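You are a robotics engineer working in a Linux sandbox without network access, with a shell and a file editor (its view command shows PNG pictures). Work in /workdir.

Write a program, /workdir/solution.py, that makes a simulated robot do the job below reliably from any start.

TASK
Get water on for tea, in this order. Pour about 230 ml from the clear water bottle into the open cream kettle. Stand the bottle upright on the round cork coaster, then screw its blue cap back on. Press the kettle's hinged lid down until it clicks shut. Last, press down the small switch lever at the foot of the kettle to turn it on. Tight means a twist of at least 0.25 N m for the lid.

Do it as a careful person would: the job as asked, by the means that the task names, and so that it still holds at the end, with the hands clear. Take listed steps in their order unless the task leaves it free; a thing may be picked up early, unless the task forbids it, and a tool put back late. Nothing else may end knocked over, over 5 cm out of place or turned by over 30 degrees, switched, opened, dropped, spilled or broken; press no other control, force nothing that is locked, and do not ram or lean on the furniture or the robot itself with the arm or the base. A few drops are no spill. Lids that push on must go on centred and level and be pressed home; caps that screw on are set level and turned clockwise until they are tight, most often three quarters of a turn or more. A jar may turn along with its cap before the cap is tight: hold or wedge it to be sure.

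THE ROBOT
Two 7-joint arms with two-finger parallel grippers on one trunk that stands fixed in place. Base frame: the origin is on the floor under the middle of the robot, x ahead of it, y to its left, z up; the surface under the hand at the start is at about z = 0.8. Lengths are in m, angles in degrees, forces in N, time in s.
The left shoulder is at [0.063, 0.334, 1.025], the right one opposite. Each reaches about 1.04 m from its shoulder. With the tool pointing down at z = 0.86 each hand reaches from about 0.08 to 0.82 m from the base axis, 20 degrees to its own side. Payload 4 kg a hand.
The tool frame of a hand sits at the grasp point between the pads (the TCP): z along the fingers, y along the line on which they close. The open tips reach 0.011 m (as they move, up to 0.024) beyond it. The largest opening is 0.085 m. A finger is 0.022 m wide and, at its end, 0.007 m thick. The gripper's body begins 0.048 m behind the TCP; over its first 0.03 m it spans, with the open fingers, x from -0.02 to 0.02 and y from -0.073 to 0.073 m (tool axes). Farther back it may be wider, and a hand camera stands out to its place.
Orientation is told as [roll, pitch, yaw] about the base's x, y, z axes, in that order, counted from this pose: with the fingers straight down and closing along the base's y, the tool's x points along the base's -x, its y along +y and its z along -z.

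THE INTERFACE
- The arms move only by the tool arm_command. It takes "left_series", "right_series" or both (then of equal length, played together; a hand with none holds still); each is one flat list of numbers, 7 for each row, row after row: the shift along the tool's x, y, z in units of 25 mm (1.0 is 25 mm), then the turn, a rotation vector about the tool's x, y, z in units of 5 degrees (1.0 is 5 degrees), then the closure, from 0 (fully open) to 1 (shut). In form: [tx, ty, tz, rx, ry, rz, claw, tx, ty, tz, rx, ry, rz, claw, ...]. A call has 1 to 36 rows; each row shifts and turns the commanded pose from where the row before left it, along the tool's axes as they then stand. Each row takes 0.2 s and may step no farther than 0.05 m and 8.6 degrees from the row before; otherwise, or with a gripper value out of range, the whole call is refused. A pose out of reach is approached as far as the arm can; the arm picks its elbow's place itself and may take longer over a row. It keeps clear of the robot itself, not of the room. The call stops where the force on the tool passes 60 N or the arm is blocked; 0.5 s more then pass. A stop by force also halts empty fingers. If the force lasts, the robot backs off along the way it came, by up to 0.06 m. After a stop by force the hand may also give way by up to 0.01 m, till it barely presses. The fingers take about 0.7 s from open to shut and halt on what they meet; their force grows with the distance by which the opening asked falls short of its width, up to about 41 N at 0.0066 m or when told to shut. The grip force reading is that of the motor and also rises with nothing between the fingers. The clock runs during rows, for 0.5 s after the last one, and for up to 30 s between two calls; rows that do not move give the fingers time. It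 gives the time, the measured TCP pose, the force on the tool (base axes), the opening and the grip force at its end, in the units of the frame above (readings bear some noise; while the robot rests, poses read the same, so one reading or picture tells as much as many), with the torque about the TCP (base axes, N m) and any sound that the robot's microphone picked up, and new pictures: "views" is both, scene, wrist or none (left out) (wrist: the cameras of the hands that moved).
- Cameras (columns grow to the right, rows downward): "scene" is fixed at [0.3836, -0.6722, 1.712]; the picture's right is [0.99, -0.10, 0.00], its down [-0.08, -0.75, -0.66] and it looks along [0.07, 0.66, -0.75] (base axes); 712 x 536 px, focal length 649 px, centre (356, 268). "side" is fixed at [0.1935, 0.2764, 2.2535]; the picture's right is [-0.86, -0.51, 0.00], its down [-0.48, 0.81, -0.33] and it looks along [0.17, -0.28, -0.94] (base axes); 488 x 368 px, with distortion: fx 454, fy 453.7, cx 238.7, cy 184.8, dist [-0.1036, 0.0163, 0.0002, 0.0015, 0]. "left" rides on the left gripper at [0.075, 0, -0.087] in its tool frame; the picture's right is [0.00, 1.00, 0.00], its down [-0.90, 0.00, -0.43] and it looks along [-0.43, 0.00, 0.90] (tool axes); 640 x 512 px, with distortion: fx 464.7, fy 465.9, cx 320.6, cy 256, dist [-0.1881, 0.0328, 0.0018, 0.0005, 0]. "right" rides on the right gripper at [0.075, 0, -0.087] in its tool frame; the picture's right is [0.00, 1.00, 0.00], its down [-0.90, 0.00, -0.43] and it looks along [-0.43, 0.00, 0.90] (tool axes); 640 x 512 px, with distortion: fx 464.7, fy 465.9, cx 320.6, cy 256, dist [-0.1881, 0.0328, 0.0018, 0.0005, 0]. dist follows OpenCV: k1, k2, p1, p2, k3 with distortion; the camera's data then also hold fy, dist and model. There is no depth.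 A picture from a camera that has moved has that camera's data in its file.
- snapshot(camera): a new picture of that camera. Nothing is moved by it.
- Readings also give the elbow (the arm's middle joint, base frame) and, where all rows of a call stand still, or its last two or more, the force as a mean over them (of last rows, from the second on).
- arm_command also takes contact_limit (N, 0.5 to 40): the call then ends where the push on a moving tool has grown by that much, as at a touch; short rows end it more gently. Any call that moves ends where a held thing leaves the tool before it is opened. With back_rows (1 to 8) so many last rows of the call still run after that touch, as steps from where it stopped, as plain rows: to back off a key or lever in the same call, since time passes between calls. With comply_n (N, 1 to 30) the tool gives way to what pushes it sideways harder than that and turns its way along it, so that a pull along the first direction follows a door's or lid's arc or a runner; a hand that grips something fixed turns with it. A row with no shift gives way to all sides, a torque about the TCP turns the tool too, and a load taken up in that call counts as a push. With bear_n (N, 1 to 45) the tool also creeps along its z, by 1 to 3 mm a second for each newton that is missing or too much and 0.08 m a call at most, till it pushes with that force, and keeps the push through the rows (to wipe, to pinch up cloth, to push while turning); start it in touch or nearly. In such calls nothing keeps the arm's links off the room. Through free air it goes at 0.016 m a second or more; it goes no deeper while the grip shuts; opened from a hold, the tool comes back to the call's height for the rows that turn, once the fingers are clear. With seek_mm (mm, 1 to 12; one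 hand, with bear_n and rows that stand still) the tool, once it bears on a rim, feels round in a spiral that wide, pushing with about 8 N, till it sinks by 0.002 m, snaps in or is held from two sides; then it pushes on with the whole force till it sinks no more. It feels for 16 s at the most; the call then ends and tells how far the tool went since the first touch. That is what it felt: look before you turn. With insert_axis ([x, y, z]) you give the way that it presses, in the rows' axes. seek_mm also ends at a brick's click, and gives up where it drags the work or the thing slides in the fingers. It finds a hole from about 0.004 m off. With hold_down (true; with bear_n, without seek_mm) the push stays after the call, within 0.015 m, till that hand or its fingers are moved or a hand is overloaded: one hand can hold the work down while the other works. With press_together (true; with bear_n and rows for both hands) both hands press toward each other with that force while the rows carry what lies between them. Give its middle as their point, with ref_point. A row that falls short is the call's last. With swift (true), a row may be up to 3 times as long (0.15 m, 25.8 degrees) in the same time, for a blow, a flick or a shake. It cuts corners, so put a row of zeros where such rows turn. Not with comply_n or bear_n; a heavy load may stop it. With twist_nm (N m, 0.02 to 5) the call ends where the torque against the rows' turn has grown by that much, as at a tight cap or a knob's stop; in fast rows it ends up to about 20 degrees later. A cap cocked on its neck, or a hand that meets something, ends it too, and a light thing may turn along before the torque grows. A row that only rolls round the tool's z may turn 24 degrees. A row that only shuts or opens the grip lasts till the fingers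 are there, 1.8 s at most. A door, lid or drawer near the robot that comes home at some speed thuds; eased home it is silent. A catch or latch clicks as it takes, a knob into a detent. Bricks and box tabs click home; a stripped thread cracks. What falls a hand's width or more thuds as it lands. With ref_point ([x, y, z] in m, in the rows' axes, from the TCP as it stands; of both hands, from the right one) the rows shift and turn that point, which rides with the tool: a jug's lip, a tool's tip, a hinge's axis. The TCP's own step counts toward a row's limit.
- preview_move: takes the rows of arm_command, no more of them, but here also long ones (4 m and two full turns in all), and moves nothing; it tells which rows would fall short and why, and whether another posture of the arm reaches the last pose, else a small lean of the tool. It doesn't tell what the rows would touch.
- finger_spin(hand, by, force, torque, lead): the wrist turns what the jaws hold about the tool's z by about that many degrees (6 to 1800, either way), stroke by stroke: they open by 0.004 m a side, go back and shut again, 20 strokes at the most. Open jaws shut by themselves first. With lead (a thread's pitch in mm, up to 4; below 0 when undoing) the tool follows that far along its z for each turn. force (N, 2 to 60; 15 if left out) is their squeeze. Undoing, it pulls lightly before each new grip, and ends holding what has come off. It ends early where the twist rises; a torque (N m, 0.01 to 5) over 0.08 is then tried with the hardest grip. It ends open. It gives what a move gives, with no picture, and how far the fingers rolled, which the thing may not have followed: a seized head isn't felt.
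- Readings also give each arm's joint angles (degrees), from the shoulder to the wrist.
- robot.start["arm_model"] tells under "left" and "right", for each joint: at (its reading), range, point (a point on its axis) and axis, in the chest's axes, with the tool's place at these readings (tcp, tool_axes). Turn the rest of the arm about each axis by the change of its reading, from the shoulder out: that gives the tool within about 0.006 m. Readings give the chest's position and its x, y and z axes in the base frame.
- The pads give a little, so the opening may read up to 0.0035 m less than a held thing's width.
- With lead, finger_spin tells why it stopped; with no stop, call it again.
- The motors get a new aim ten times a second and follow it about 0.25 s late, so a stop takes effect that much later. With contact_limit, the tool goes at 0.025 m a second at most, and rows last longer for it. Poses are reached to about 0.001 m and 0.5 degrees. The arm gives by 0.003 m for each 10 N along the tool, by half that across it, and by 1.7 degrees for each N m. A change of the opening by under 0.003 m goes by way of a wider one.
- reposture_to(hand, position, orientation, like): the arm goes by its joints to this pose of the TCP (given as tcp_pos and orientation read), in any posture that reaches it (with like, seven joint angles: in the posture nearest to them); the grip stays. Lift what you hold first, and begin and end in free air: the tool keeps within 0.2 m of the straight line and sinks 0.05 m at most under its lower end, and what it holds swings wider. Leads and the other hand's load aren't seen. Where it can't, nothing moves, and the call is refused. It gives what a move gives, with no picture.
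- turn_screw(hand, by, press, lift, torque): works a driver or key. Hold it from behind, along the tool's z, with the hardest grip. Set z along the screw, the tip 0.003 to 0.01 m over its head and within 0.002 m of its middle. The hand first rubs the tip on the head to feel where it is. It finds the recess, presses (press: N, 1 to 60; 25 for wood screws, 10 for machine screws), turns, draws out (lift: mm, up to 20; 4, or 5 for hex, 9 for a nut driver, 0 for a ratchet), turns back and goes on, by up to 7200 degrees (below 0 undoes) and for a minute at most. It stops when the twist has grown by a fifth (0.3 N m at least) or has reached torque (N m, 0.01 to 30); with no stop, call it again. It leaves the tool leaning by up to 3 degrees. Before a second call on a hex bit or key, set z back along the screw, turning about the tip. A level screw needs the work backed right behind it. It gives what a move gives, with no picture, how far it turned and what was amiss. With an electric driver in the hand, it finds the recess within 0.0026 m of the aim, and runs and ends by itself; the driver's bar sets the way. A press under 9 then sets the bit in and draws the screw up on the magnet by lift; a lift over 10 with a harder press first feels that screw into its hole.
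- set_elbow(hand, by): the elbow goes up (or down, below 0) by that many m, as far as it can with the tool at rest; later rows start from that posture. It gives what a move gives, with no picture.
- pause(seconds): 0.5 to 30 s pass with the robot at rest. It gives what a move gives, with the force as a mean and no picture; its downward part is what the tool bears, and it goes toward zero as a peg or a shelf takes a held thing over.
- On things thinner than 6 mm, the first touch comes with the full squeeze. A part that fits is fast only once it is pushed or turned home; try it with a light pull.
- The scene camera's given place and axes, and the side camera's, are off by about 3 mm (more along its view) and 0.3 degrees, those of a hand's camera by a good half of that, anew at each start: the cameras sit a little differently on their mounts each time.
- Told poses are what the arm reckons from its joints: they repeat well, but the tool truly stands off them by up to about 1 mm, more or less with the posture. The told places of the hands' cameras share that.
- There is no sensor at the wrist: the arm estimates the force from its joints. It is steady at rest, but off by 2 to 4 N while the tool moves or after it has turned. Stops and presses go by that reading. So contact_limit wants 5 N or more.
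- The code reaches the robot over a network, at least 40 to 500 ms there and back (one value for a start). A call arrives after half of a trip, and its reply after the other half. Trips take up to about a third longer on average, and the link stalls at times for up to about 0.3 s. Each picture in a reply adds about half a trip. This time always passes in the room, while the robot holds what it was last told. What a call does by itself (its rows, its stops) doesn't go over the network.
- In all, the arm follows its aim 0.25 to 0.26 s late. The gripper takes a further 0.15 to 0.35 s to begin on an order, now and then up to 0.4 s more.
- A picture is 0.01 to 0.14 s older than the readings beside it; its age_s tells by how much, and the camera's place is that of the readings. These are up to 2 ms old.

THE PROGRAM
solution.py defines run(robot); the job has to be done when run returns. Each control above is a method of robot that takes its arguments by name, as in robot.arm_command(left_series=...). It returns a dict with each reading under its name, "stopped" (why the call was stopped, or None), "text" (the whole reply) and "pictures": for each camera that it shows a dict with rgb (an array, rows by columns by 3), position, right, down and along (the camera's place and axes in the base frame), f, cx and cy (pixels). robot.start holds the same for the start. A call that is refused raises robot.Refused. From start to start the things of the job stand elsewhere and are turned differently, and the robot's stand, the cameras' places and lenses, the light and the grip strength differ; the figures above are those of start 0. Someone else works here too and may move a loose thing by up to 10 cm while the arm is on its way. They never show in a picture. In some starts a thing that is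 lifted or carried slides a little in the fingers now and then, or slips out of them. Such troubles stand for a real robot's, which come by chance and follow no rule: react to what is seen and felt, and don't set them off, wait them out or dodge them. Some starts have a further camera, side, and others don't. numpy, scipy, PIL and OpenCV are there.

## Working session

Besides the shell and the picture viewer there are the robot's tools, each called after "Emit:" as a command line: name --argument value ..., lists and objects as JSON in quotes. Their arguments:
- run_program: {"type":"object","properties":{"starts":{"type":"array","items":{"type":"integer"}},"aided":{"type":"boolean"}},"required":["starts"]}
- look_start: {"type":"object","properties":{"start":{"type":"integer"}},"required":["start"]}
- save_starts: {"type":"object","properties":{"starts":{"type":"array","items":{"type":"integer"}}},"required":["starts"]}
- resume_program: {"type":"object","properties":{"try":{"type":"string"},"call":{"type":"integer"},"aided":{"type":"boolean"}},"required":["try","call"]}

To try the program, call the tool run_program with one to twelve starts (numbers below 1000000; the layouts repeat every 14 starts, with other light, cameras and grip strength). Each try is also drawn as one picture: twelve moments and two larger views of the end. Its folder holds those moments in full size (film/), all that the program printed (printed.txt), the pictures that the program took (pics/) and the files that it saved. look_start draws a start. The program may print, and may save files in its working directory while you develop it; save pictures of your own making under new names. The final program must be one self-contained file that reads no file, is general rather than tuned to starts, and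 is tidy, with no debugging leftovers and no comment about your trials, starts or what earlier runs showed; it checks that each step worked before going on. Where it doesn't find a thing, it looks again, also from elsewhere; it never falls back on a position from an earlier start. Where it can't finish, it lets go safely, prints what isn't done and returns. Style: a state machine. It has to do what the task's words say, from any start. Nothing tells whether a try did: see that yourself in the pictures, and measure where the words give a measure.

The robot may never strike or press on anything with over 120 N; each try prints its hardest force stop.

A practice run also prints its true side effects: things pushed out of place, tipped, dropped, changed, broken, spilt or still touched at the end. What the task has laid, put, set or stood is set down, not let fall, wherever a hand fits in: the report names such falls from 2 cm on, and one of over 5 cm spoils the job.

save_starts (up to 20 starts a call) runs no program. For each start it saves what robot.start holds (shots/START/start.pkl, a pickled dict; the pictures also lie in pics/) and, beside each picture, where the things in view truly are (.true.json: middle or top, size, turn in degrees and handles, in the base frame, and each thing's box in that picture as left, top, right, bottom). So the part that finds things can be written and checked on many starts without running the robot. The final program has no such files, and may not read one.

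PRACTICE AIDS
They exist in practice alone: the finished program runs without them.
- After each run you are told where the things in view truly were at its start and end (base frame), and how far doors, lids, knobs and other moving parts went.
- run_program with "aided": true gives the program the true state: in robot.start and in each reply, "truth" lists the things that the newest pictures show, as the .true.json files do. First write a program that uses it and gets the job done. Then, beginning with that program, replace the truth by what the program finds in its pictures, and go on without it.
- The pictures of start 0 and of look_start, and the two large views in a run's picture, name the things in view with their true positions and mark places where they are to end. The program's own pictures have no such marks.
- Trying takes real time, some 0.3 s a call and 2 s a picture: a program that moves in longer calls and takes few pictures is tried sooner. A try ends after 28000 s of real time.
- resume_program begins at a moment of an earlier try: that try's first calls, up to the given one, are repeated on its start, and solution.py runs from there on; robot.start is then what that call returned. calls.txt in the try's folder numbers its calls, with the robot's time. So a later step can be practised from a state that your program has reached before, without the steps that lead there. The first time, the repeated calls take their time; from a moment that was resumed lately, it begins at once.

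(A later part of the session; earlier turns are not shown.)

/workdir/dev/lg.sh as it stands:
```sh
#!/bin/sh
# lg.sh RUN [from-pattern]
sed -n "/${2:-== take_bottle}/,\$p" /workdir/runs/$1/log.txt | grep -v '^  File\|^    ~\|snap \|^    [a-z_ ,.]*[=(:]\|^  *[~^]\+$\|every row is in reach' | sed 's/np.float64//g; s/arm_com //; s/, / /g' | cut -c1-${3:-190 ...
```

Emit:
run_program --starts '[26,27,28,29,30,31,32,33,34,35,36,37]' --aided true

```text
start 26: the program ran to its end; ended at 481 s after 196 calls; force stops 0; side effects: none; picture: runs/020_start26/film.png
truly, at the start (base frame, m): water bottle middle [0.61, 0.206, 0.906], turned 136.0 degrees; kettle middle [0.55, -0.184, 0.914], turned -90.0 degrees; coaster top [0.43, 0.398, 0.806], turned 17.0 degrees; kettle lid middle [0.551, -0.205, 1.072], turned to 82.0 degrees (shut 0.0, open 82.0); kettle switch middle [0.453, -0.208, 0.838], turned to 0.0 degrees (shut 0.0, open 14.0); lid middle [0.58, 0.06, 0.907], turned -90.0 degrees; spray bottle trigger middle [0.62, 0.367, 1.025], turned to -0.0 degrees (shut 0.0, open 20.0); teaspoon middle [0.385, -0.05, 0.807], turned -85.0 degrees; mug middle [0.44, 0.06, 0.847], turned -120.0 degrees; tumbler middle [0.43, 0.2, 0.846], turned -90.0 degrees
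truly, at the end (base frame, m): water bottle middle [0.436, 0.398, 0.912], turned 167.0 degrees; kettle middle [0.55, -0.184, 0.914], turned -90.0 degrees; coaster top [0.43, 0.399, 0.806], turned 17.0 degrees; kettle lid middle [0.551, -0.156, 1.015], turned to -0.0 degrees (shut 0.0, open 82.0); kettle switch middle [0.454, -0.207, 0.828], turned to 14.0 degrees (shut 0.0, open 14.0); lid middle [0.436, 0.398, 1.016], turned 90.0 degrees; spray bottle trigger middle [0.62, 0.369, 1.025], turned to -0.0 degrees (shut 0.0, open 20.0); hymnal middle [0.613, 0.438, 1.57], turned -90.0 degrees; bookend middle [0.62, 0.378, 1.56], turned -90.0 degrees; daily readings book middle [0.618, 0.463, 1.582], turned -90.0 degrees; word studies book middle [0.628, 0.496, 1.595], turned -90.0 degrees; spray bottle middle [0.62, 0.332, 0.935], turned -90.0 degrees; second commentary volume middle [0.633, 0.536, 1.602], turned -90.0 degrees; first commentary volume middle [0.633, 0.573, 1.602], turned -90.0 degrees; coaster middle [0.43, 0.399, 0.803], turned 17.0 degrees; dish cloth middle [0.521, 0.639, 0.801], its own corners [[0.36, 0.792, 0.801], [0.368, 0.489, 0.802], [0.672, 0.492, 0.801], [0.664, 0.794, 0.803]], 100% lying open
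truly, parts that move: kettle lid turns from 0 (shut) to 82 (open) degrees: 82 at the start, -0 to 82 on the way, -0 at the end; kettle switch turns from 0 (shut) to 14 (open) degrees: 0 at the start, 0 to 14 on the way, 14 at the end; spray bottle trigger turns from 0 (shut) to 20 (open) degrees: -0 at the start, -0 to -0 on the way, -0 at the end; top sideboard drawer slides from 0 (shut) to 308 (open) mm: 0 at the start, 0 to 0 on the way, 0 at the end
pour: the controller broke the call off; the robot may have moved

start 27: the program ran to its end; ended at 481 s after 197 calls; force stops 0; side effects: none; picture: runs/020_start27/film.png
truly, at the start (base frame, m): water bottle middle [0.745, 0.015, 0.906], turned -173.0 degrees; kettle middle [0.6, -0.284, 0.914], turned -90.0 degrees; coaster top [0.499, 0.287, 0.806], turned 32.0 degrees; kettle lid middle [0.6, -0.305, 1.072], turned to 82.0 degrees (shut 0.0, open 82.0); kettle switch middle [0.503, -0.308, 0.838], turned to 0.0 degrees (shut 0.0, open 14.0); spray bottle trigger middle [0.67, 0.267, 1.025], turned to -0.0 degrees (shut 0.0, open 20.0); tumbler middle [0.48, 0.1, 0.846], turned -90.0 degrees; teaspoon middle [0.435, -0.15, 0.807], turned -85.0 degrees; mug middle [0.49, -0.04, 0.847], turned -120.0 degrees; lid middle [0.63, -0.04, 0.907], turned -90.0 degrees
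truly, at the end (base frame, m): water bottle middle [0.495, 0.286, 0.912], turned -116.0 degrees; kettle middle [0.6, -0.284, 0.914], turned -90.0 degrees; coaster top [0.499, 0.288, 0.806], turned 32.0 degrees; kettle lid middle [0.601, -0.256, 1.015], turned to -0.0 degrees (shut 0.0, open 82.0); kettle switch middle [0.504, -0.307, 0.828], turned to 14.0 degrees (shut 0.0, open 14.0); lid middle [0.495, 0.287, 1.016], turned 121.0 degrees; spray bottle trigger middle [0.67, 0.267, 1.025], turned to -0.0 degrees (shut 0.0, open 20.0); dish cloth middle [0.571, 0.539, 0.801], its own corners [[0.41, 0.692, 0.801], [0.418, 0.389, 0.802], [0.722, 0.392, 0.801], [0.714, 0.694, 0.803]], 100% lying open
truly, parts that move: kettle lid turns from 0 (shut) to 82 (open) degrees: 82 at the start, -0 to 82 on the way, -0 at the end; kettle switch turns from 0 (shut) to 14 (open) degrees: 0 at the start, 0 to 14 on the way, 14 at the end; spray bottle trigger turns from 0 (shut) to 20 (open) degrees: -0 at the start, -0 to -0 on the way, -0 at the end; top sideboard drawer slides from 0 (shut) to 308 (open) mm: 0 at the start, 0 to 0 on the way, 0 at the end
pour: the controller broke the call off; the robot may have moved

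start 28: the program ran to its end; ended at 476 s after 194 calls; force stops 0; side effects: none; picture: runs/020_start28/film.png
truly, at the start (base frame, m): water bottle middle [0.716, -0.034, 0.906], turned 76.0 degrees; kettle middle [0.55, -0.284, 0.914], turned -90.0 degrees; coaster top [0.428, 0.259, 0.806], turned 88.0 degrees; kettle lid middle [0.55, -0.305, 1.072], turned to 82.0 degrees (shut 0.0, open 82.0); kettle switch middle [0.453, -0.308, 0.838], turned to 0.0 degrees (shut 0.0, open 14.0); spray bottle trigger middle [0.62, 0.267, 1.025], turned to -0.0 degrees (shut 0.0, open 20.0); lid middle [0.58, -0.04, 0.907], turned -90.0 degrees; mug middle [0.44, -0.04, 0.847], turned -120.0 degrees; tumbler middle [0.43, 0.1, 0.846], turned -90.0 degrees; kettle base plug middle [0.745, -0.11, 0.98], turned -90.0 degrees; tea tin middle [0.58, -0.04, 0.856], turned -90.0 degrees; spray bottle middle [0.62, 0.23, 0.935], turned -90.0 degrees; teaspoon middle [0.385, -0.15, 0.807], turned -85.0 degrees; lid middle [0.53, 0.17, 0.806], turned -90.0 degrees; bookend middle [0.62, 0.278, 1.56], turned -90.0 degrees
truly, at the end (base frame, m): water bottle middle [0.427, 0.259, 0.912], turned 156.0 degrees; kettle middle [0.55, -0.284, 0.914], turned -90.0 degrees; coaster top [0.429, 0.258, 0.806], turned 88.0 degrees; kettle lid middle [0.551, -0.256, 1.015], turned to -0.0 degrees (shut 0.0, open 82.0); kettle switch middle [0.454, -0.307, 0.828], turned to 14.0 degrees (shut 0.0, open 14.0); lid middle [0.427, 0.259, 1.016], turned 117.0 degrees; dish cloth middle [0.521, 0.539, 0.801], its own corners [[0.36, 0.692, 0.801], [0.368, 0.389, 0.802], [0.672, 0.392, 0.801], [0.664, 0.694, 0.803]], 100% lying open; kettle base middle [0.55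, -0.252, 0.811], turned -90.0 degrees
truly, parts that move: kettle lid turns from 0 (shut) to 82 (open) degrees: 82 at the start, -0 to 82 on the way, -0 at the end; kettle switch turns from 0 (shut) to 14 (open) degrees: 0 at the start, 0 to 14 on the way, 14 at the end; spray bottle trigger turns from 0 (shut) to 20 (open) degrees: -0 at the start, -0 to -0 on the way, -0 at the end; top sideboard drawer slides from 0 (shut) to 308 (open) mm: 0 at the start, 0 to 0 on the way, 0 at the end; right sideboard door turns from 0 (shut) to 108 (open) degrees: 0 at the start, 0 to 0 on the way, 0 at the end
pour: the controller broke the call off; the robot may have moved

start 29: the program ran to its end; ended at 527 s after 195 calls; force stops 0; side effects: none; picture: runs/020_start29/film.png
truly, at the start (base frame, m): water bottle middle [0.773, 0.127, 0.906], turned -108.0 degrees; kettle middle [0.65, -0.234, 0.914], turned -90.0 degrees; coaster top [0.476, 0.31, 0.806], turned -93.0 degrees; kettle lid middle [0.65, -0.255, 1.072], turned to 82.0 degrees (shut 0.0, open 82.0); kettle switch middle [0.553, -0.258, 0.838], turned to 0.0 degrees (shut 0.0, open 14.0)
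truly, at the end (base frame, m): water bottle middle [0.477, 0.315, 0.912], turned -84.0 degrees; kettle middle [0.65, -0.234, 0.914], turned -90.0 degrees; coaster top [0.475, 0.311, 0.806], turned -93.0 degrees; kettle lid middle [0.651, -0.206, 1.015], turned to -0.0 degrees (shut 0.0, open 82.0); kettle switch middle [0.554, -0.257, 0.828], turned to 14.0 degrees (shut 0.0, open 14.0); lid middle [0.477, 0.315, 1.016], turned 125.0 degrees; spray bottle trigger middle [0.72, 0.317, 1.025], turned to -0.0 degrees (shut 0.0, open 20.0)
truly, parts that move: kettle lid turns from 0 (shut) to 82 (open) degrees: 82 at the start, -0 to 82 on the way, -0 at the end; kettle switch turns from 0 (shut) to 14 (open) degrees: 0 at the start, 0 to 14 on the way, 14 at the end; spray bottle trigger turns from 0 (shut) to 20 (open) degrees: -0 at the start, -0 to -0 on the way, -0 at the end; top sideboard drawer slides from 0 (shut) to 308 (open) mm: 0 at the start, 0 to 0 on the way, 0 at the end; right sideboard door turns from 0 (shut) to 108 (open) degrees: 0 at the start, 0 to 0 on the way, 0 at the end
pour: the controller broke the call off; the robot may have moved

start 30: the program ran to its end; ended at 568 s after 247 calls; force stops 0; side effects: none; picture: runs/020_start30/film.png
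truly, at the start (base frame, m): water bottle middle [0.669, 0.131, 0.906], turned 5.0 degrees; kettle middle [0.55, -0.234, 0.914], turned -90.0 degrees; coaster top [0.408, 0.293, 0.806], turned -109.0 degrees; kettle lid middle [0.55, -0.255, 1.072], turned to 82.0 degrees (shut 0.0, open 82.0); kettle switch middle [0.453, -0.258, 0.838], turned to 0.0 degrees (shut 0.0, open 14.0); tumbler middle [0.43, 0.15, 0.846], turned -90.0 degrees; lid middle [0.58, 0.01, 0.907], turned -90.0 degrees; mug middle [0.44, 0.01, 0.847], turned -120.0 degrees; teaspoon middle [0.385, -0.1, 0.807], turned -85.0 degrees; spray bottle middle [0.62, 0.28, 0.935], turned -90.0 degrees
truly, at the end (base frame, m): water bottle middle [0.409, 0.292, 0.912], turned 49.0 degrees; kettle middle [0.55, -0.234, 0.914], turned -90.0 degrees; coaster top [0.408, 0.293, 0.806], turned -109.0 degrees; kettle lid middle [0.551, -0.206, 1.015], turned to -0.0 degrees (shut 0.0, open 82.0); kettle switch middle [0.454, -0.257, 0.828], turned to 14.0 degrees (shut 0.0, open 14.0); lid middle [0.409, 0.292, 1.016], turned 120.0 degrees; hymnal middle [0.613, 0.388, 1.57], turned -90.0 degrees; dish cloth middle [0.521, 0.589, 0.801], its own corners [[0.36, 0.742, 0.801], [0.368, 0.439, 0.802], [0.672, 0.442, 0.801], [0.664, 0.744, 0.803]], 100% lying open; daily readings book middle [0.618, 0.413, 1.582], turned -90.0 degrees; bookend middle [0.62, 0.328, 1.56], turned -90.0 degrees; word studies book middle [0.628, 0.446, 1.595], turned -90.0 degrees
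truly, parts that move: kettle lid turns from 0 (shut) to 82 (open) degrees: 82 at the start, -0 to 82 on the way, -0 at the end; kettle switch turns from 0 (shut) to 14 (open) degrees: 0 at the start, 0 to 14 on the way, 14 at the end; spray bottle trigger turns from 0 (shut) to 20 (open) degrees: -0 at the start, -0 to -0 on the way, -0 at the end; top sideboard drawer slides from 0 (shut) to 308 (open) mm: 0 at the start, 0 to 0 on the way, 0 at the end
pour: the controller broke the call off; the robot may have moved
stand_bottle: there is no room for the bottle

start 31: the program ran to its end; ended at 492 s after 195 calls; force stops 0; side effects: none; picture: runs/020_start31/film.png
truly, at the start (base frame, m): water bottle middle [0.701, 0.12, 0.906], turned 88.0 degrees; kettle middle [0.65, -0.284, 0.914], turned -90.0 degrees; coaster top [0.525, 0.263, 0.806], turned -25.0 degrees; kettle lid middle [0.65, -0.305, 1.072], turned to 82.0 degrees (shut 0.0, open 82.0); kettle switch middle [0.553, -0.308, 0.838], turned to 0.0 degrees (shut 0.0, open 14.0); teaspoon middle [0.485, -0.15, 0.807], turned -85.0 degrees
truly, at the end (base frame, m): water bottle middle [0.527, 0.265, 0.912], turned 102.0 degrees; kettle middle [0.65, -0.284, 0.914], turned -90.0 degrees; coaster top [0.525, 0.264, 0.806], turned -25.0 degrees; kettle lid middle [0.651, -0.256, 1.015], turned to -0.0 degrees (shut 0.0, open 82.0); kettle switch middle [0.554, -0.307, 0.829], turned to 14.0 degrees (shut 0.0, open 14.0); lid middle [0.527, 0.265, 1.016], turned 124.0 degrees
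truly, parts that move: kettle lid turns from 0 (shut) to 82 (open) degrees: 82 at the start, -0 to 82 on the way, -0 at the end; kettle switch turns from 0 (shut) to 14 (open) degrees: 0 at the start, 0 to 14 on the way, 14 at the end; spray bottle trigger turns from 0 (shut) to 20 (open) degrees: -0 at the start, -0 to -0 on the way, -0 at the end; top sideboard drawer slides from 0 (shut) to 308 (open) mm: 0 at the start, 0 to 0 on the way, 0 at the end; right sideboard door turns from 0 (shut) to 108 (open) degrees: 0 at the start, 0 to 0 on the way, 0 at the end
pour: the controller broke the call off; the robot may have moved

start 32: the program ran to its end; ended at 526 s after 195 calls; force stops 0; side effects: none; picture: runs/020_start32/film.png
truly, at the start (base frame, m): water bottle middle [0.702, 0.113, 0.906], turned -32.0 degrees; kettle middle [0.6, -0.234, 0.914], turned -90.0 degrees; coaster top [0.447, 0.356, 0.806], turned -84.0 degrees; kettle lid middle [0.6, -0.255, 1.072], turned to 82.0 degrees (shut 0.0, open 82.0); kettle switch middle [0.503, -0.258, 0.838], turned to 0.0 degrees (shut 0.0, open 14.0); teaspoon middle [0.435, -0.1, 0.807], turned -85.0 degrees
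truly, at the end (base frame, m): water bottle middle [0.449, 0.357, 0.912], turned -3.0 degrees; kettle middle [0.6, -0.234, 0.914], turned -90.0 degrees; coaster top [0.447, 0.356, 0.806], turned -84.0 degrees; kettle lid middle [0.601, -0.206, 1.015], turned to -0.0 degrees (shut 0.0, open 82.0); kettle switch middle [0.504, -0.257, 0.829], turned to 14.0 degrees (shut 0.0, open 14.0); lid middle [0.449, 0.357, 1.016], turned 121.0 degrees; dish cloth middle [0.571, 0.589, 0.801], its own corners [[0.41, 0.742, 0.801], [0.418, 0.439, 0.802], [0.722, 0.442, 0.801], [0.714, 0.744, 0.803]], 100% lying open
truly, parts that move: kettle lid turns from 0 (shut) to 82 (open) degrees: 82 at the start, -0 to 82 on the way, -0 at the end; kettle switch turns from 0 (shut) to 14 (open) degrees: 0 at the start, 0 to 14 on the way, 14 at the end; spray bottle trigger turns from 0 (shut) to 20 (open) degrees: -0 at the start, -0 to -0 on the way, -0 at the end; top sideboard drawer slides from 0 (shut) to 308 (open) mm: 0 at the start, 0 to 0 on the way, 0 at the end; right sideboard door turns from 0 (shut) to 108 (open) degrees: 0 at the start, 0 to 0 on the way, 0 at the end
pour: the controller broke the call off; the robot may have moved

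start 33: the program ran to its end; ended at 505 s after 194 calls; force stops 0; side effects: none; picture: runs/020_start33/film.png
truly, at the start (base frame, m): water bottle middle [0.802, 0.168, 0.906], turned -47.0 degrees; kettle middle [0.65, -0.184, 0.914], turned -90.0 degrees; coaster top [0.583, 0.396, 0.806], turned 22.0 degrees; kettle lid middle [0.651, -0.205, 1.072], turned to 82.0 degrees (shut 0.0, open 82.0); kettle switch middle [0.553, -0.208, 0.838], turned to 0.0 degrees (shut 0.0, open 14.0)
truly, at the end (base frame, m): water bottle middle [0.582, 0.397, 0.912], turned 34.0 degrees; kettle middle [0.65, -0.184, 0.914], turned -90.0 degrees; coaster top [0.584, 0.395, 0.806], turned 22.0 degrees; kettle lid middle [0.651, -0.156, 1.015], turned to -0.0 degrees (shut 0.0, open 82.0); kettle switch middle [0.554, -0.207, 0.828], turned to 14.0 degrees (shut 0.0, open 14.0); lid middle [0.582, 0.397, 1.016], turned 120.0 degrees; spray bottle trigger middle [0.72, 0.367, 1.025], turned to -0.0 degrees (shut 0.0, open 20.0)
truly, parts that move: kettle lid turns from 0 (shut) to 82 (open) degrees: 82 at the start, -0 to 82 on the way, -0 at the end; kettle switch turns from 0 (shut) to 14 (open) degrees: 0 at the start, 0 to 14 on the way, 14 at the end; spray bottle trigger turns from 0 (shut) to 20 (open) degrees: -0 at the start, -0 to -0 on the way, -0 at the end; top sideboard drawer slides from 0 (shut) to 308 (open) mm: 0 at the start, 0 to 0 on the way, 0 at the end; right sideboard door turns from 0 (shut) to 108 (open) degrees: 0 at the start, 0 to 0 on the way, 0 at the end
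pour: the controller broke the call off; the robot may have moved

start 34: the program ran to its end; ended at 613 s after 240 calls; force stops 0; side effects: none; picture: runs/020_start34/film.png
truly, at the start (base frame, m): water bottle middle [0.741, 0.116, 0.906], turned -107.0 degrees; kettle middle [0.6, -0.234, 0.914], turned -90.0 degrees; coaster top [0.443, 0.304, 0.806], turned -103.0 degrees; kettle lid middle [0.6, -0.255, 1.072], turned to 82.0 degrees (shut 0.0, open 82.0); kettle switch middle [0.503, -0.258, 0.838], turned to 0.0 degrees (shut 0.0, open 14.0); teaspoon middle [0.435, -0.1, 0.807], turned -85.0 degrees
truly, at the end (base frame, m): water bottle middle [0.444, 0.305, 0.912], turned -84.0 degrees; kettle middle [0.6, -0.234, 0.914], turned -90.0 degrees; coaster top [0.444, 0.304, 0.806], turned -103.0 degrees; kettle lid middle [0.601, -0.206, 1.015], turned to -0.0 degrees (shut 0.0, open 82.0); kettle switch middle [0.504, -0.257, 0.828], turned to 14.0 degrees (shut 0.0, open 14.0); lid middle [0.444, 0.305, 1.016], turned 122.0 degrees; spray bottle trigger middle [0.67, 0.317, 1.025], turned to -0.0 degrees (shut 0.0, open 20.0); dish cloth middle [0.571, 0.589, 0.801], its own corners [[0.41, 0.742, 0.801], [0.418, 0.439, 0.802], [0.722, 0.442, 0.801], [0.714, 0.744, 0.803]], 100% lying open
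truly, parts that move: kettle lid turns from 0 (shut) to 82 (open) degrees: 82 at the start, -0 to 82 on the way, -0 at the end; kettle switch turns from 0 (shut) to 14 (open) degrees: 0 at the start, 0 to 14 on the way, 14 at the end; spray bottle trigger turns from 0 (shut) to 20 (open) degrees: -0 at the start, -0 to -0 on the way, -0 at the end; top sideboard drawer slides from 0 (shut) to 308 (open) mm: 0 at the start, 0 to 0 on the way, 0 at the end; right sideboard door turns from 0 (shut) to 108 (open) degrees: 0 at the start, 0 to 0 on the way, 0 at the end
take_bottle: the right hand was stopped: stopped in row 4 (right hand): the held thing left the tool; the commanded pose is now the measured one
pour: the controller broke the call off; the robot may have moved

start 35: the program ran to its end; ended at 560 s after 238 calls; force stops 0; side effects: none; picture: runs/020_start35/film.png
truly, at the start (base frame, m): water bottle middle [0.697, -0.008, 0.906], turned -5.0 degrees; kettle middle [0.55, -0.284, 0.914], turned -90.0 degrees; coaster top [0.466, 0.32, 0.806], turned 70.0 degrees; kettle lid middle [0.55, -0.305, 1.072], turned to 82.0 degrees (shut 0.0, open 82.0); kettle switch middle [0.453, -0.308, 0.838], turned to 0.0 degrees (shut 0.0, open 14.0); teaspoon middle [0.385, -0.15, 0.807], turned -85.0 degrees; mug middle [0.44, -0.04, 0.847], turned -120.0 degrees; lid middle [0.58, -0.04, 0.907], turned -90.0 degrees
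truly, at the end (base frame, m): water bottle middle [0.467, 0.317, 0.912], turned 35.0 degrees; kettle middle [0.55, -0.284, 0.914], turned -90.0 degrees; coaster top [0.466, 0.321, 0.806], turned 69.0 degrees; kettle lid middle [0.551, -0.256, 1.015], turned to -0.0 degrees (shut 0.0, open 82.0); kettle switch middle [0.454, -0.307, 0.828], turned to 14.0 degrees (shut 0.0, open 14.0); lid middle [0.467, 0.317, 1.016], turned 119.0 degrees; spray bottle trigger middle [0.62, 0.267, 1.025], turned to -0.0 degrees (shut 0.0, open 20.0); dish cloth middle [0.521, 0.539, 0.801], its own corners [[0.36, 0.692, 0.801], [0.368, 0.389, 0.802], [0.672, 0.392, 0.801], [0.664, 0.694, 0.803]], 100% lying open; first commentary volume middle [0.633, 0.473, 1.602], turned -90.0 degrees; kettle base middle [0.55, -0.252, 0.811], turned -90.0 degrees; hymnal middle [0.613, 0.338, 1.57], turned -90.0 degrees; daily readings book middle [0.618, 0.363, 1.582], turned -90.0 degrees
truly, parts that move: kettle lid turns from 0 (shut) to 82 (open) degrees: 82 at the start, -0 to 82 on the way, -0 at the end; kettle switch turns from 0 (shut) to 14 (open) degrees: 0 at the start, 0 to 14 on the way, 14 at the end; spray bottle trigger turns from 0 (shut) to 20 (open) degrees: -0 at the start, -0 to -0 on the way, -0 at the end; top sideboard drawer slides from 0 (shut) to 308 (open) mm: 0 at the start, 0 to 0 on the way, 0 at the end
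pour: the controller broke the call off; the robot may have moved
take_bottle: the right hand was stopped: stopped in row 7 (right hand): the held thing left the tool; the commanded pose is now the measured one

start 36: the program ran to its end; ended at 480 s after 198 calls; force stops 0; side effects: none; picture: runs/020_start36/film.png
truly, at the start (base frame, m): water bottle middle [0.705, 0.111, 0.906], turned 23.0 degrees; kettle middle [0.6, -0.234, 0.914], turned -90.0 degrees; coaster top [0.449, 0.269, 0.806], turned -64.0 degrees; kettle lid middle [0.6, -0.255, 1.072], turned to 82.0 degrees (shut 0.0, open 82.0); kettle switch middle [0.503, -0.258, 0.838], turned to 0.0 degrees (shut 0.0, open 14.0); tumbler middle [0.48, 0.15, 0.846], turned -90.0 degrees; mug middle [0.49, 0.01, 0.847], turned -120.0 degrees; spray bottle trigger middle [0.67, 0.317, 1.025], turned to -0.0 degrees (shut 0.0, open 20.0); teaspoon middle [0.435, -0.1, 0.807], turned -85.0 degrees; lid middle [0.63, 0.01, 0.907], turned -90.0 degrees
truly, at the end (base frame, m): water bottle middle [0.451, 0.267, 0.912], turned 54.0 degrees; kettle middle [0.6, -0.234, 0.914], turned -90.0 degrees; coaster top [0.449, 0.268, 0.806], turned -64.0 degrees; kettle lid middle [0.601, -0.206, 1.015], turned to -0.0 degrees (shut 0.0, open 82.0); kettle switch middle [0.504, -0.257, 0.828], turned to 14.0 degrees (shut 0.0, open 14.0); lid middle [0.451, 0.267, 1.016], turned 120.0 degrees; dish cloth middle [0.571, 0.589, 0.801], its own corners [[0.41, 0.742, 0.801], [0.418, 0.439, 0.802], [0.722, 0.442, 0.801], [0.714, 0.744, 0.803]], 100% lying open
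truly, parts that move: kettle lid turns from 0 (shut) to 82 (open) degrees: 82 at the start, -0 to 82 on the way, -0 at the end; kettle switch turns from 0 (shut) to 14 (open) degrees: 0 at the start, 0 to 14 on the way, 14 at the end; spray bottle trigger turns from 0 (shut) to 20 (open) degrees: -0 at the start, -0 to -0 on the way, -0 at the end; top sideboard drawer slides from 0 (shut) to 308 (open) mm: 0 at the start, 0 to 0 on the way, 0 at the end; right sideboard door turns from 0 (shut) to 108 (open) degrees: 0 at the start, 0 to 0 on the way, 0 at the end
pour: the controller broke the call off; the robot may have moved

start 37: the program ran to its end; ended at 467 s after 196 calls; force stops 0; side effects: none; picture: runs/020_start37/film.png
truly, at the start (base frame, m): water bottle middle [0.793, 0.023, 0.906], turned 173.0 degrees; kettle middle [0.65, -0.284, 0.914], turned -90.0 degrees; coaster top [0.529, 0.286, 0.806], turned 64.0 degrees; kettle lid middle [0.65, -0.305, 1.072], turned to 82.0 degrees (shut 0.0, open 82.0); kettle switch middle [0.553, -0.308, 0.838], turned to 0.0 degrees (shut 0.0, open 14.0)
truly, at the end (base frame, m): water bottle middle [0.53, 0.288, 0.912], turned -146.0 degrees; kettle middle [0.65, -0.284, 0.914], turned -90.0 degrees; coaster top [0.528, 0.286, 0.806], turned 64.0 degrees; kettle lid middle [0.651, -0.256, 1.015], turned to -0.0 degrees (shut 0.0, open 82.0); kettle switch middle [0.554, -0.307, 0.829], turned to 14.0 degrees (shut 0.0, open 14.0); lid middle [0.53, 0.288, 1.016], turned 123.0 degrees
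truly, parts that move: kettle lid turns from 0 (shut) to 82 (open) degrees: 82 at the start, -0 to 82 on the way, -0 at the end; kettle switch turns from 0 (shut) to 14 (open) degrees: 0 at the start, 0 to 14 on the way, 14 at the end; spray bottle trigger turns from 0 (shut) to 20 (open) degrees: -0 at the start, -0 to -0 on the way, -0 at the end; top sideboard drawer slides from 0 (shut) to 308 (open) mm: 0 at the start, 0 to 0 on the way, 0 at the end; right sideboard door turns from 0 (shut) to 108 (open) degrees: 0 at the start, 0 to 0 on the way, 0 at the end
pour: the controller broke the call off; the robot may have moved
```

```bash
cd /workdir; for s in 26 27 28 29 30 31 32 33 34 35 36 37; do echo "$s: $(grep -B1 -A2 'broke the' runs/020_start$s/log.txt | grep -v SETBACK | head -3 | sed 's/ w 0.*//; s/the controller.*//' | tr '\n' '|' | cut -c1-200)"; done; dev/lg.sh 020_start26 "== pour" 150 | sed 's/ F \[.*//' | sed '/== survey/q'; ls -la --time-style=full-iso runs/020_start26/job_* | awk '{print $7,$9}' | sort | cut -c1-8,19-
```

```text
26: 44 arm_com r t 113.9 [0.5888, -0.0668, 1.1022]|45 pause REFUSED |45 pause r t 124.5 [0.5887, -0.0668, 1.1027]|
27: 45 arm_com r t 113.9 [0.6371, -0.166, 1.103]|46 pause REFUSED |46 pause r t 124.4 [0.637, -0.1647, 1.1035]|
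28: 44 arm_com r t 112.3 [0.5827, -0.1692, 1.1049]|45 pause REFUSED |45 pause r t 122.8 [0.5826, -0.1691, 1.1049]|
29: 44 arm_com r t 123.9 [0.6932, -0.119, 1.1027]|45 pause REFUSED |45 pause r t 134.7 [0.693, -0.1189, 1.1028]|
30: 44 arm_com r t 113.2 [0.5931, -0.1143, 1.1019]|45 pause REFUSED |45 pause r t 123.7 [0.593, -0.1142, 1.1023]|
31: 44 arm_com r t 114.3 [0.695, -0.1678, 1.1006]|45 pause REFUSED |45 pause r t 124.8 [0.6948, -0.1675, 1.101]|
32: 44 arm_com r t 123.4 [0.64, -0.1232, 1.1043]|45 pause REFUSED |45 pause r t 134.1 [0.6399, -0.123, 1.1046]|
33: 44 arm_com r t 117.5 [0.6917, -0.0642, 1.1038]|45 pause REFUSED |45 pause r t 128.1 [0.6916, -0.0642, 1.104]|
34: 88 arm_com r t 211.5 [0.64, -0.1175, 1.1037]|89 pause REFUSED |89 pause r t 222.5 [0.6399, -0.1172, 1.1039]|
35: 44 arm_com r t 111.9 [0.5821, -0.1688, 1.1062]|45 pause REFUSED |45 pause r t 122.4 [0.582, -0.1689, 1.1063]|
36: 44 arm_com r t 112.3 [0.6328, -0.1187, 1.1044]|45 pause REFUSED |45 pause r t 122.8 [0.6328, -0.1187, 1.1053]|
37: 44 arm_com r t 111.2 [0.6956, -0.1653, 1.1028]|45 pause REFUSED |45 pause r t 121.7 [0.6956, -0.1656, 1.1032]|
== pour after call 39 cpu 42 lean 0.0 full 403.86033035383304
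    ranked [(-25 18) (-35 27) (-15 10) (-5 1)]
40 r t 99.4 [0.6235 0.0037 1.1342] w 0.0613 q [50 49 -14 45 -111 -98 82]
      TRUTH water bottle [0.494 0.178 1.102] -> [0.625 0.002 1.106] 1
    search ring_shape [0.0014 0.0008 0.0624] fit 0.71 d [ 1.4  0.8 -3.6]
    look_at_held_bottle [ 1.375   0.8375 62.425 ]
    search kettle_rim [ 0.5497 -0.1534  0.8   ] fit 0.61 d [ 1.1 -3.3  0. ]
42 r t 104.4 [0.5848 -0.0723 1.104] w 0.0613 q [38 18 -14 111 -87 -50 -14]
43 r t 112.2 [0.5891 -0.0674 1.1007] w 0.0613 q [35 20 -14 121 -61 -54 -56]
44 r t 113.9 [0.5888 -0.0668 1.1022] w 0.0613 q [35 20 -15 122 -58 -56 -61]
45 pause REFUSED the controller broke the call off; the robot may have moved
45 pause r t 124.5 [0.5887 -0.0668 1.1027] w 0.0613 q [35 20 -15 122 -58 -56 -61]
== recover after call 45 cpu 43 lean 0.0 full 403.86033035383304
46 repostu l t 125.5 [0.4197 0.5402 1.2197] w 0.0851 q [-12 -20 11 110 12 40 -11]
47 r t 131.4 [0.6239 0.0035 1.1354] w 0.0613 q [50 49 -13 45 -111 -98 82]
48 r t 132.3 [0.6238 0.0036 1.1355] w 0.0613 q [50 49 -13 45 -111 -98 82]
    ranked [(10 29) (20 29) (0 28) (30 29) (-10 22)]
49 r t 138.2 [0.6051 0.2069 1.1298] w 0.0613 q [48 41 -25 64 -102 -59 94]
50 r t 141.7 [0.6049 0.2077 0.9633] w 0.0613 q [51 50 -17 78 -87 -51 67]
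51 r t 146.1 [0.6049 0.2075 0.9351] w 0.0613 q [52 52 -16 79 -84 -51 63]
52 r t 147.6 [0.6047 0.2075 0.9351] w 0.0613 q [52 52 -16 79 -84 -51 62]
53 r t 149.1 [0.6048 0.2075 0.935] w 0.0848 q [52 52 -16 79 -84 -51 62]
54 r t 150.9 [0.5367 0.1954 0.9751] w 0.0848 q [56 44 -18 87 -87 -56 60]
55 r t 153.8 [0.4208 0.1765 1.2199] w 0.0848 q [61 24 -26 74 -109 -76 91]
56 repostu r t 160.8 [0.4196 -0.3599 1.2203] w 0.0848 q [3 -27 8 114 -1 44 6]
57 l t 161.7 [0.4196 0.5399 1.2199] w 0.0851 q [-12 -20 11 110 12 40 -11]
58 r t 162.5 [0.4199 -0.3597 1.2203] w 0.0848 q [3 -27 7 113 -1 44 6]
== survey after call 58 cpu 44 lean 0.0 full 403.86033035383304
13:58:16 runs/020_start26/job_0_start.pkl
13:58:29 runs/020_start26/job_2_survey.pkl
14:02:01 runs/020_start26/job_24_take_bottle.pkl
14:02:53 runs/020_start26/job_39_pour.pkl
14:17:50 runs/020_start26/job_45_recover.pkl
14:21:12 runs/020_start26/job_58_survey.pkl
14:24:11 runs/020_start26/job_80_take_bottle.pkl
14:25:11 runs/020_start26/job_95_pour.pkl
14:27:00 runs/020_start26/job_104_stand_bottle.pkl
14:28:03 runs/020_start26/job_122_take_cap.pkl
14:28:34 runs/020_start26/job_139_set_cap.pkl
14:29:13 runs/020_start26/job_156_screw_cap.pkl
14:30:12 runs/020_start26/job_166_shut_lid.pkl
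14:30:46 runs/020_start26/job_185_switch_on.pkl
```

```bash
cd /workdir; grep -h "wait tilt" runs/020_start*/log.txt | awk '$3>60{printf "%s ",$3}'; echo; grep -h "^== stand_bottle" runs/020_start*/log.txt | awk '{printf "%.1f/%.0f ",$9,$11}'; echo; dev/lg.sh 020_start30 "== stand_bottle" 150 | sed 's/ F \[.*//' | sed '/== survey/q' | head -30; for s in 34 35; do echo "## $s"; grep -B6 -A16 "SETBACK take_bottle" runs/020_start$s/log.txt | sed 's/ q \[.*F \[[^]]*\]//; s/, / /g' | cut -c1-170; done
```

```text
88.52 60.60 88.79 88.25 60.30 88.75 88.34 88.29 60.10 88.29 88.34 88.57 60.30 88.52 88.40 88.44 
-0.5/404 -1.6/406 -0.3/405 -0.5/403 -0.8/404 0.0/404 -1.3/404 -2.2/404 -0.4/404 -2.6/407 -5.9/406 1.5/405 -0.7/402 
== stand_bottle after call 104 cpu 84 lean -0.847602636069009 full 403.97582383789154
105 l t 285.0 [0.2423 0.495 1.1128] w 0.0851 q [46 -78 61 110 10 79 59]
    search coaster_shape [0.4109 0.2943 0.8   ] fit 0.99 d [ 1.2 -1.5  0. ]
    ranked []
!! SETBACK stand_bottle there is no room for the bottle
== recover after call 106 cpu 84 lean -0.847602636069009 full 403.97582383789154
107 l t 287.0 [0.2422 0.4934 1.2205] w 0.0851 q [48 -68 53 97 1 86 54]
108 repostu l t 291.1 [0.4203 0.5402 1.2197] w 0.0851 q [-11 -20 12 110 13 40 -12]
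109 r t 291.9 [0.6222 -0.044 1.1328] w 0.0607 q [53 40 3 61 -122 -85 80]
    ranked [(10 17) (0 18) (-10 17) (40 15) (20 2)]
110 r t 297.6 [0.6664 0.1332 1.129] w 0.0607 q [47 35 -6 70 -117 -43 103]
111 r t 301.1 [0.6655 0.1352 0.9612] w 0.0607 q [56 46 10 84 -92 -29 64]
112 r t 304.9 [0.6659 0.1348 0.9354] w 0.0607 q [57 48 11 86 -86 -28 56]
113 r t 306.4 [0.666 0.1349 0.9354] w 0.0607 q [57 48 11 86 -87 -28 56]
114 r t 307.8 [0.666 0.1348 0.9354] w 0.0851 q [57 48 11 86 -87 -28 56]
115 r t 309.6 [0.5976 0.1235 0.976] w 0.0851 q [62 39 10 95 -88 -33 56]
116 r t 312.8 [0.4195 0.1054 1.219] w 0.0851 q [75 13 -2 88 -119 -64 93]
117 repostu r t 319.5 [0.4198 -0.36 1.2198] w 0.0851 q [3 -27 8 114 -1 44 6]
118 l t 320.3 [0.4201 0.5401 1.2199] w 0.0851 q [-11 -20 12 110 13 40 -12]
119 r t 321.1 [0.4202 -0.3599 1.2197] w 0.0851 q [3 -27 8 114 -1 44 6]
== survey after call 119 cpu 84 lean -0.847602636069009 full 403.97582383789154
## 34
    wait tilt 0.05
37 snap right
      TRUTH water bottle [0.741 0.116 0.906] -> [0.738 0.114 0.906] 0
    search ring_shape [ 0.0009 -0.0006  0.0453] fit 0.55 d [  0.9  -0.6 -20.7]
    look_at_held_bottle [ 0.8625 -0.5625 45.2625]
38 arm_com r t 93.8 [0.7339 0.1129 0.992] w 0.0312  ['stopped in row 4 (right hand): the held thing left the tool; the commanded pose is now the measured one']
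!! SETBACK take_bottle the right hand was stopped: stopped in row 4 (right hand): the held thing left the tool; the commanded pose is now the measured one
== recover after call 38 cpu 43 lean 0.0 full 406.7707523109922
39 repostu l t 94.8 [0.4203 0.5402 1.2196] w 0.0851  
40 arm_com r t 96.6 [0.7341 0.1135 0.9924] w 0.0308 {'contact_limit': 6} ["stopped in row 5 (right hand): the force on the tool changed by as much as was asked; the comma
41 arm_com r t 98.3 [0.7333 0.1143 0.9917] w 0.0851  
42 arm_com r t 100.2 [0.6649 0.1013 1.0316] w 0.0851  
43 arm_com r t 103.7 [0.4205 0.1008 1.2195] w 0.0851  
44 repostu r t 110.4 [0.4198 -0.36 1.2197] w 0.0851  
45 arm_com l t 111.3 [0.4202 0.5399 1.22] w 0.0851  
46 arm_com r t 112.2 [0.4201 -0.36 1.2196] w 0.0851  
== survey after call 46 cpu 43 lean 0.0 full 406.7707523109922
47 arm_com r t 113.3 [0.3698 -0.3583 1.227] w 0.0851  
48 snap right
49 arm_com r t 115.1 [0.4342 -0.2538 1.2294] w 0.0851  
50 snap right
51 arm_com r t 116.9 [0.3696 -0.1546 1.2274] w 0.0851  
52 snap right
## 35
    wait tilt 0.32
93 snap right
      TRUTH water bottle [0.69 -0.009 0.906] -> [0.688 -0.009 0.921] 1
    search ring_shape [0.0062 0.0012 0.0595] fit 0.85 d [ 6.2  1.2 -6.5]
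    look_at_held_bottle [ 6.15    1.225  59.5375]
94 arm_com r t 238.2 [0.6759 -0.012 1.056] w 0.0  ['stopped in row 7 (right hand): the held thing left the tool; the commanded pose is now the measured one']
!! SETBACK take_bottle the right hand was stopped: stopped in row 7 (right hand): the held thing left the tool; the commanded pose is now the measured one
== recover after call 94 cpu 86 lean 0.0 full 405.5462200112114
95 repostu l t 239.2 [0.4198 0.5402 1.2199] w 0.0851  
96 arm_com r t 242.7 [0.4201 -0.0124 1.2168] w 0.0  
97 repostu r t 249.6 [0.4201 -0.3597 1.2203] w 0.0  
98 arm_com l t 250.5 [0.4199 0.5402 1.22] w 0.0851  
99 arm_com r t 252.3 [0.4203 -0.3598 1.2205] w 0.0851  
== survey after call 99 cpu 86 lean 0.0 full 405.5462200112114
100 arm_com r t 253.4 [0.3701 -0.3587 1.2264] w 0.0851  
101 snap right
      TRUTH water bottle [0.688 -0.009 0.921] -> [0.684 0.003 0.906] 0
102 arm_com r t 255.0 [0.4341 -0.2541 1.2307] w 0.0851  
103 snap right
104 arm_com r t 256.7 [0.3683 -0.1552 1.2264] w 0.0851  
105 snap right
106 arm_com r t 258.4 [0.4318 -0.0467 1.23] w 0.0851  
107 snap right
```

```bash
cd /workdir; ls dev dev/src runs | head -100; wc -l dev/src/*.py; cat dev/build.sh
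```

```text
dev:
_res.py
arm.py
att2.py
base.py
brief.sh
build.sh
cam.py
cloud0.npy
cloud12.npy
cloud5.npy
cloud9.npy
cloud_0.npy
cloud_1.npy
cloud_10.npy
cloud_11.npy
cloud_12.npy
cloud_13.npy
cloud_2.npy
cloud_3.npy
cloud_4.npy
cloud_5.npy
cloud_6.npy
cloud_7.npy
cloud_8.npy
cloud_9.npy
clouds.py
d1.txt
d2.txt
data.py
dbg.py
dry.py
dry.sh
e1.py
e2.py
e3.py
e4.py
e5.py
e6.py
e7.py
e8.py
ed.py
kin.py
lg.sh
res.py
src
src_v1
src_v2
t1.py
t10.py
t11.py
t12.py
t13.py
t14.py
t15.py
t16.py
t17.py
t18.py
t19.py
t2.py
t20.py
t21.py
t22.py
t23.py
t24.py
t25.py
t26.py
t27.py
t28.py
t29.py
t3.py
t30.py
t4.py
t5.py
t6.py
t7.py
t8.py
t9.py
x_spill.py

dev/src:
a_geometry.py
b_view.py
c_match.py
d_clutter.py
e_hand.py
f_job.py

runs:
002_start0
003_start0
004_start0
005_start0
006_start0
007_start0
008_start0
009_start0
010_start1
010_start6
011_start0
  159 dev/src/a_geometry.py
   75 dev/src/b_view.py
  192 dev/src/c_match.py
   86 dev/src/d_clutter.py
  176 dev/src/e_hand.py
  510 dev/src/f_job.py
 1198 total
#!/bin/sh
cd /workdir/dev; cat src/*.py "$@" > ../solution.py; python3 -m py_compile ../solution.py
```

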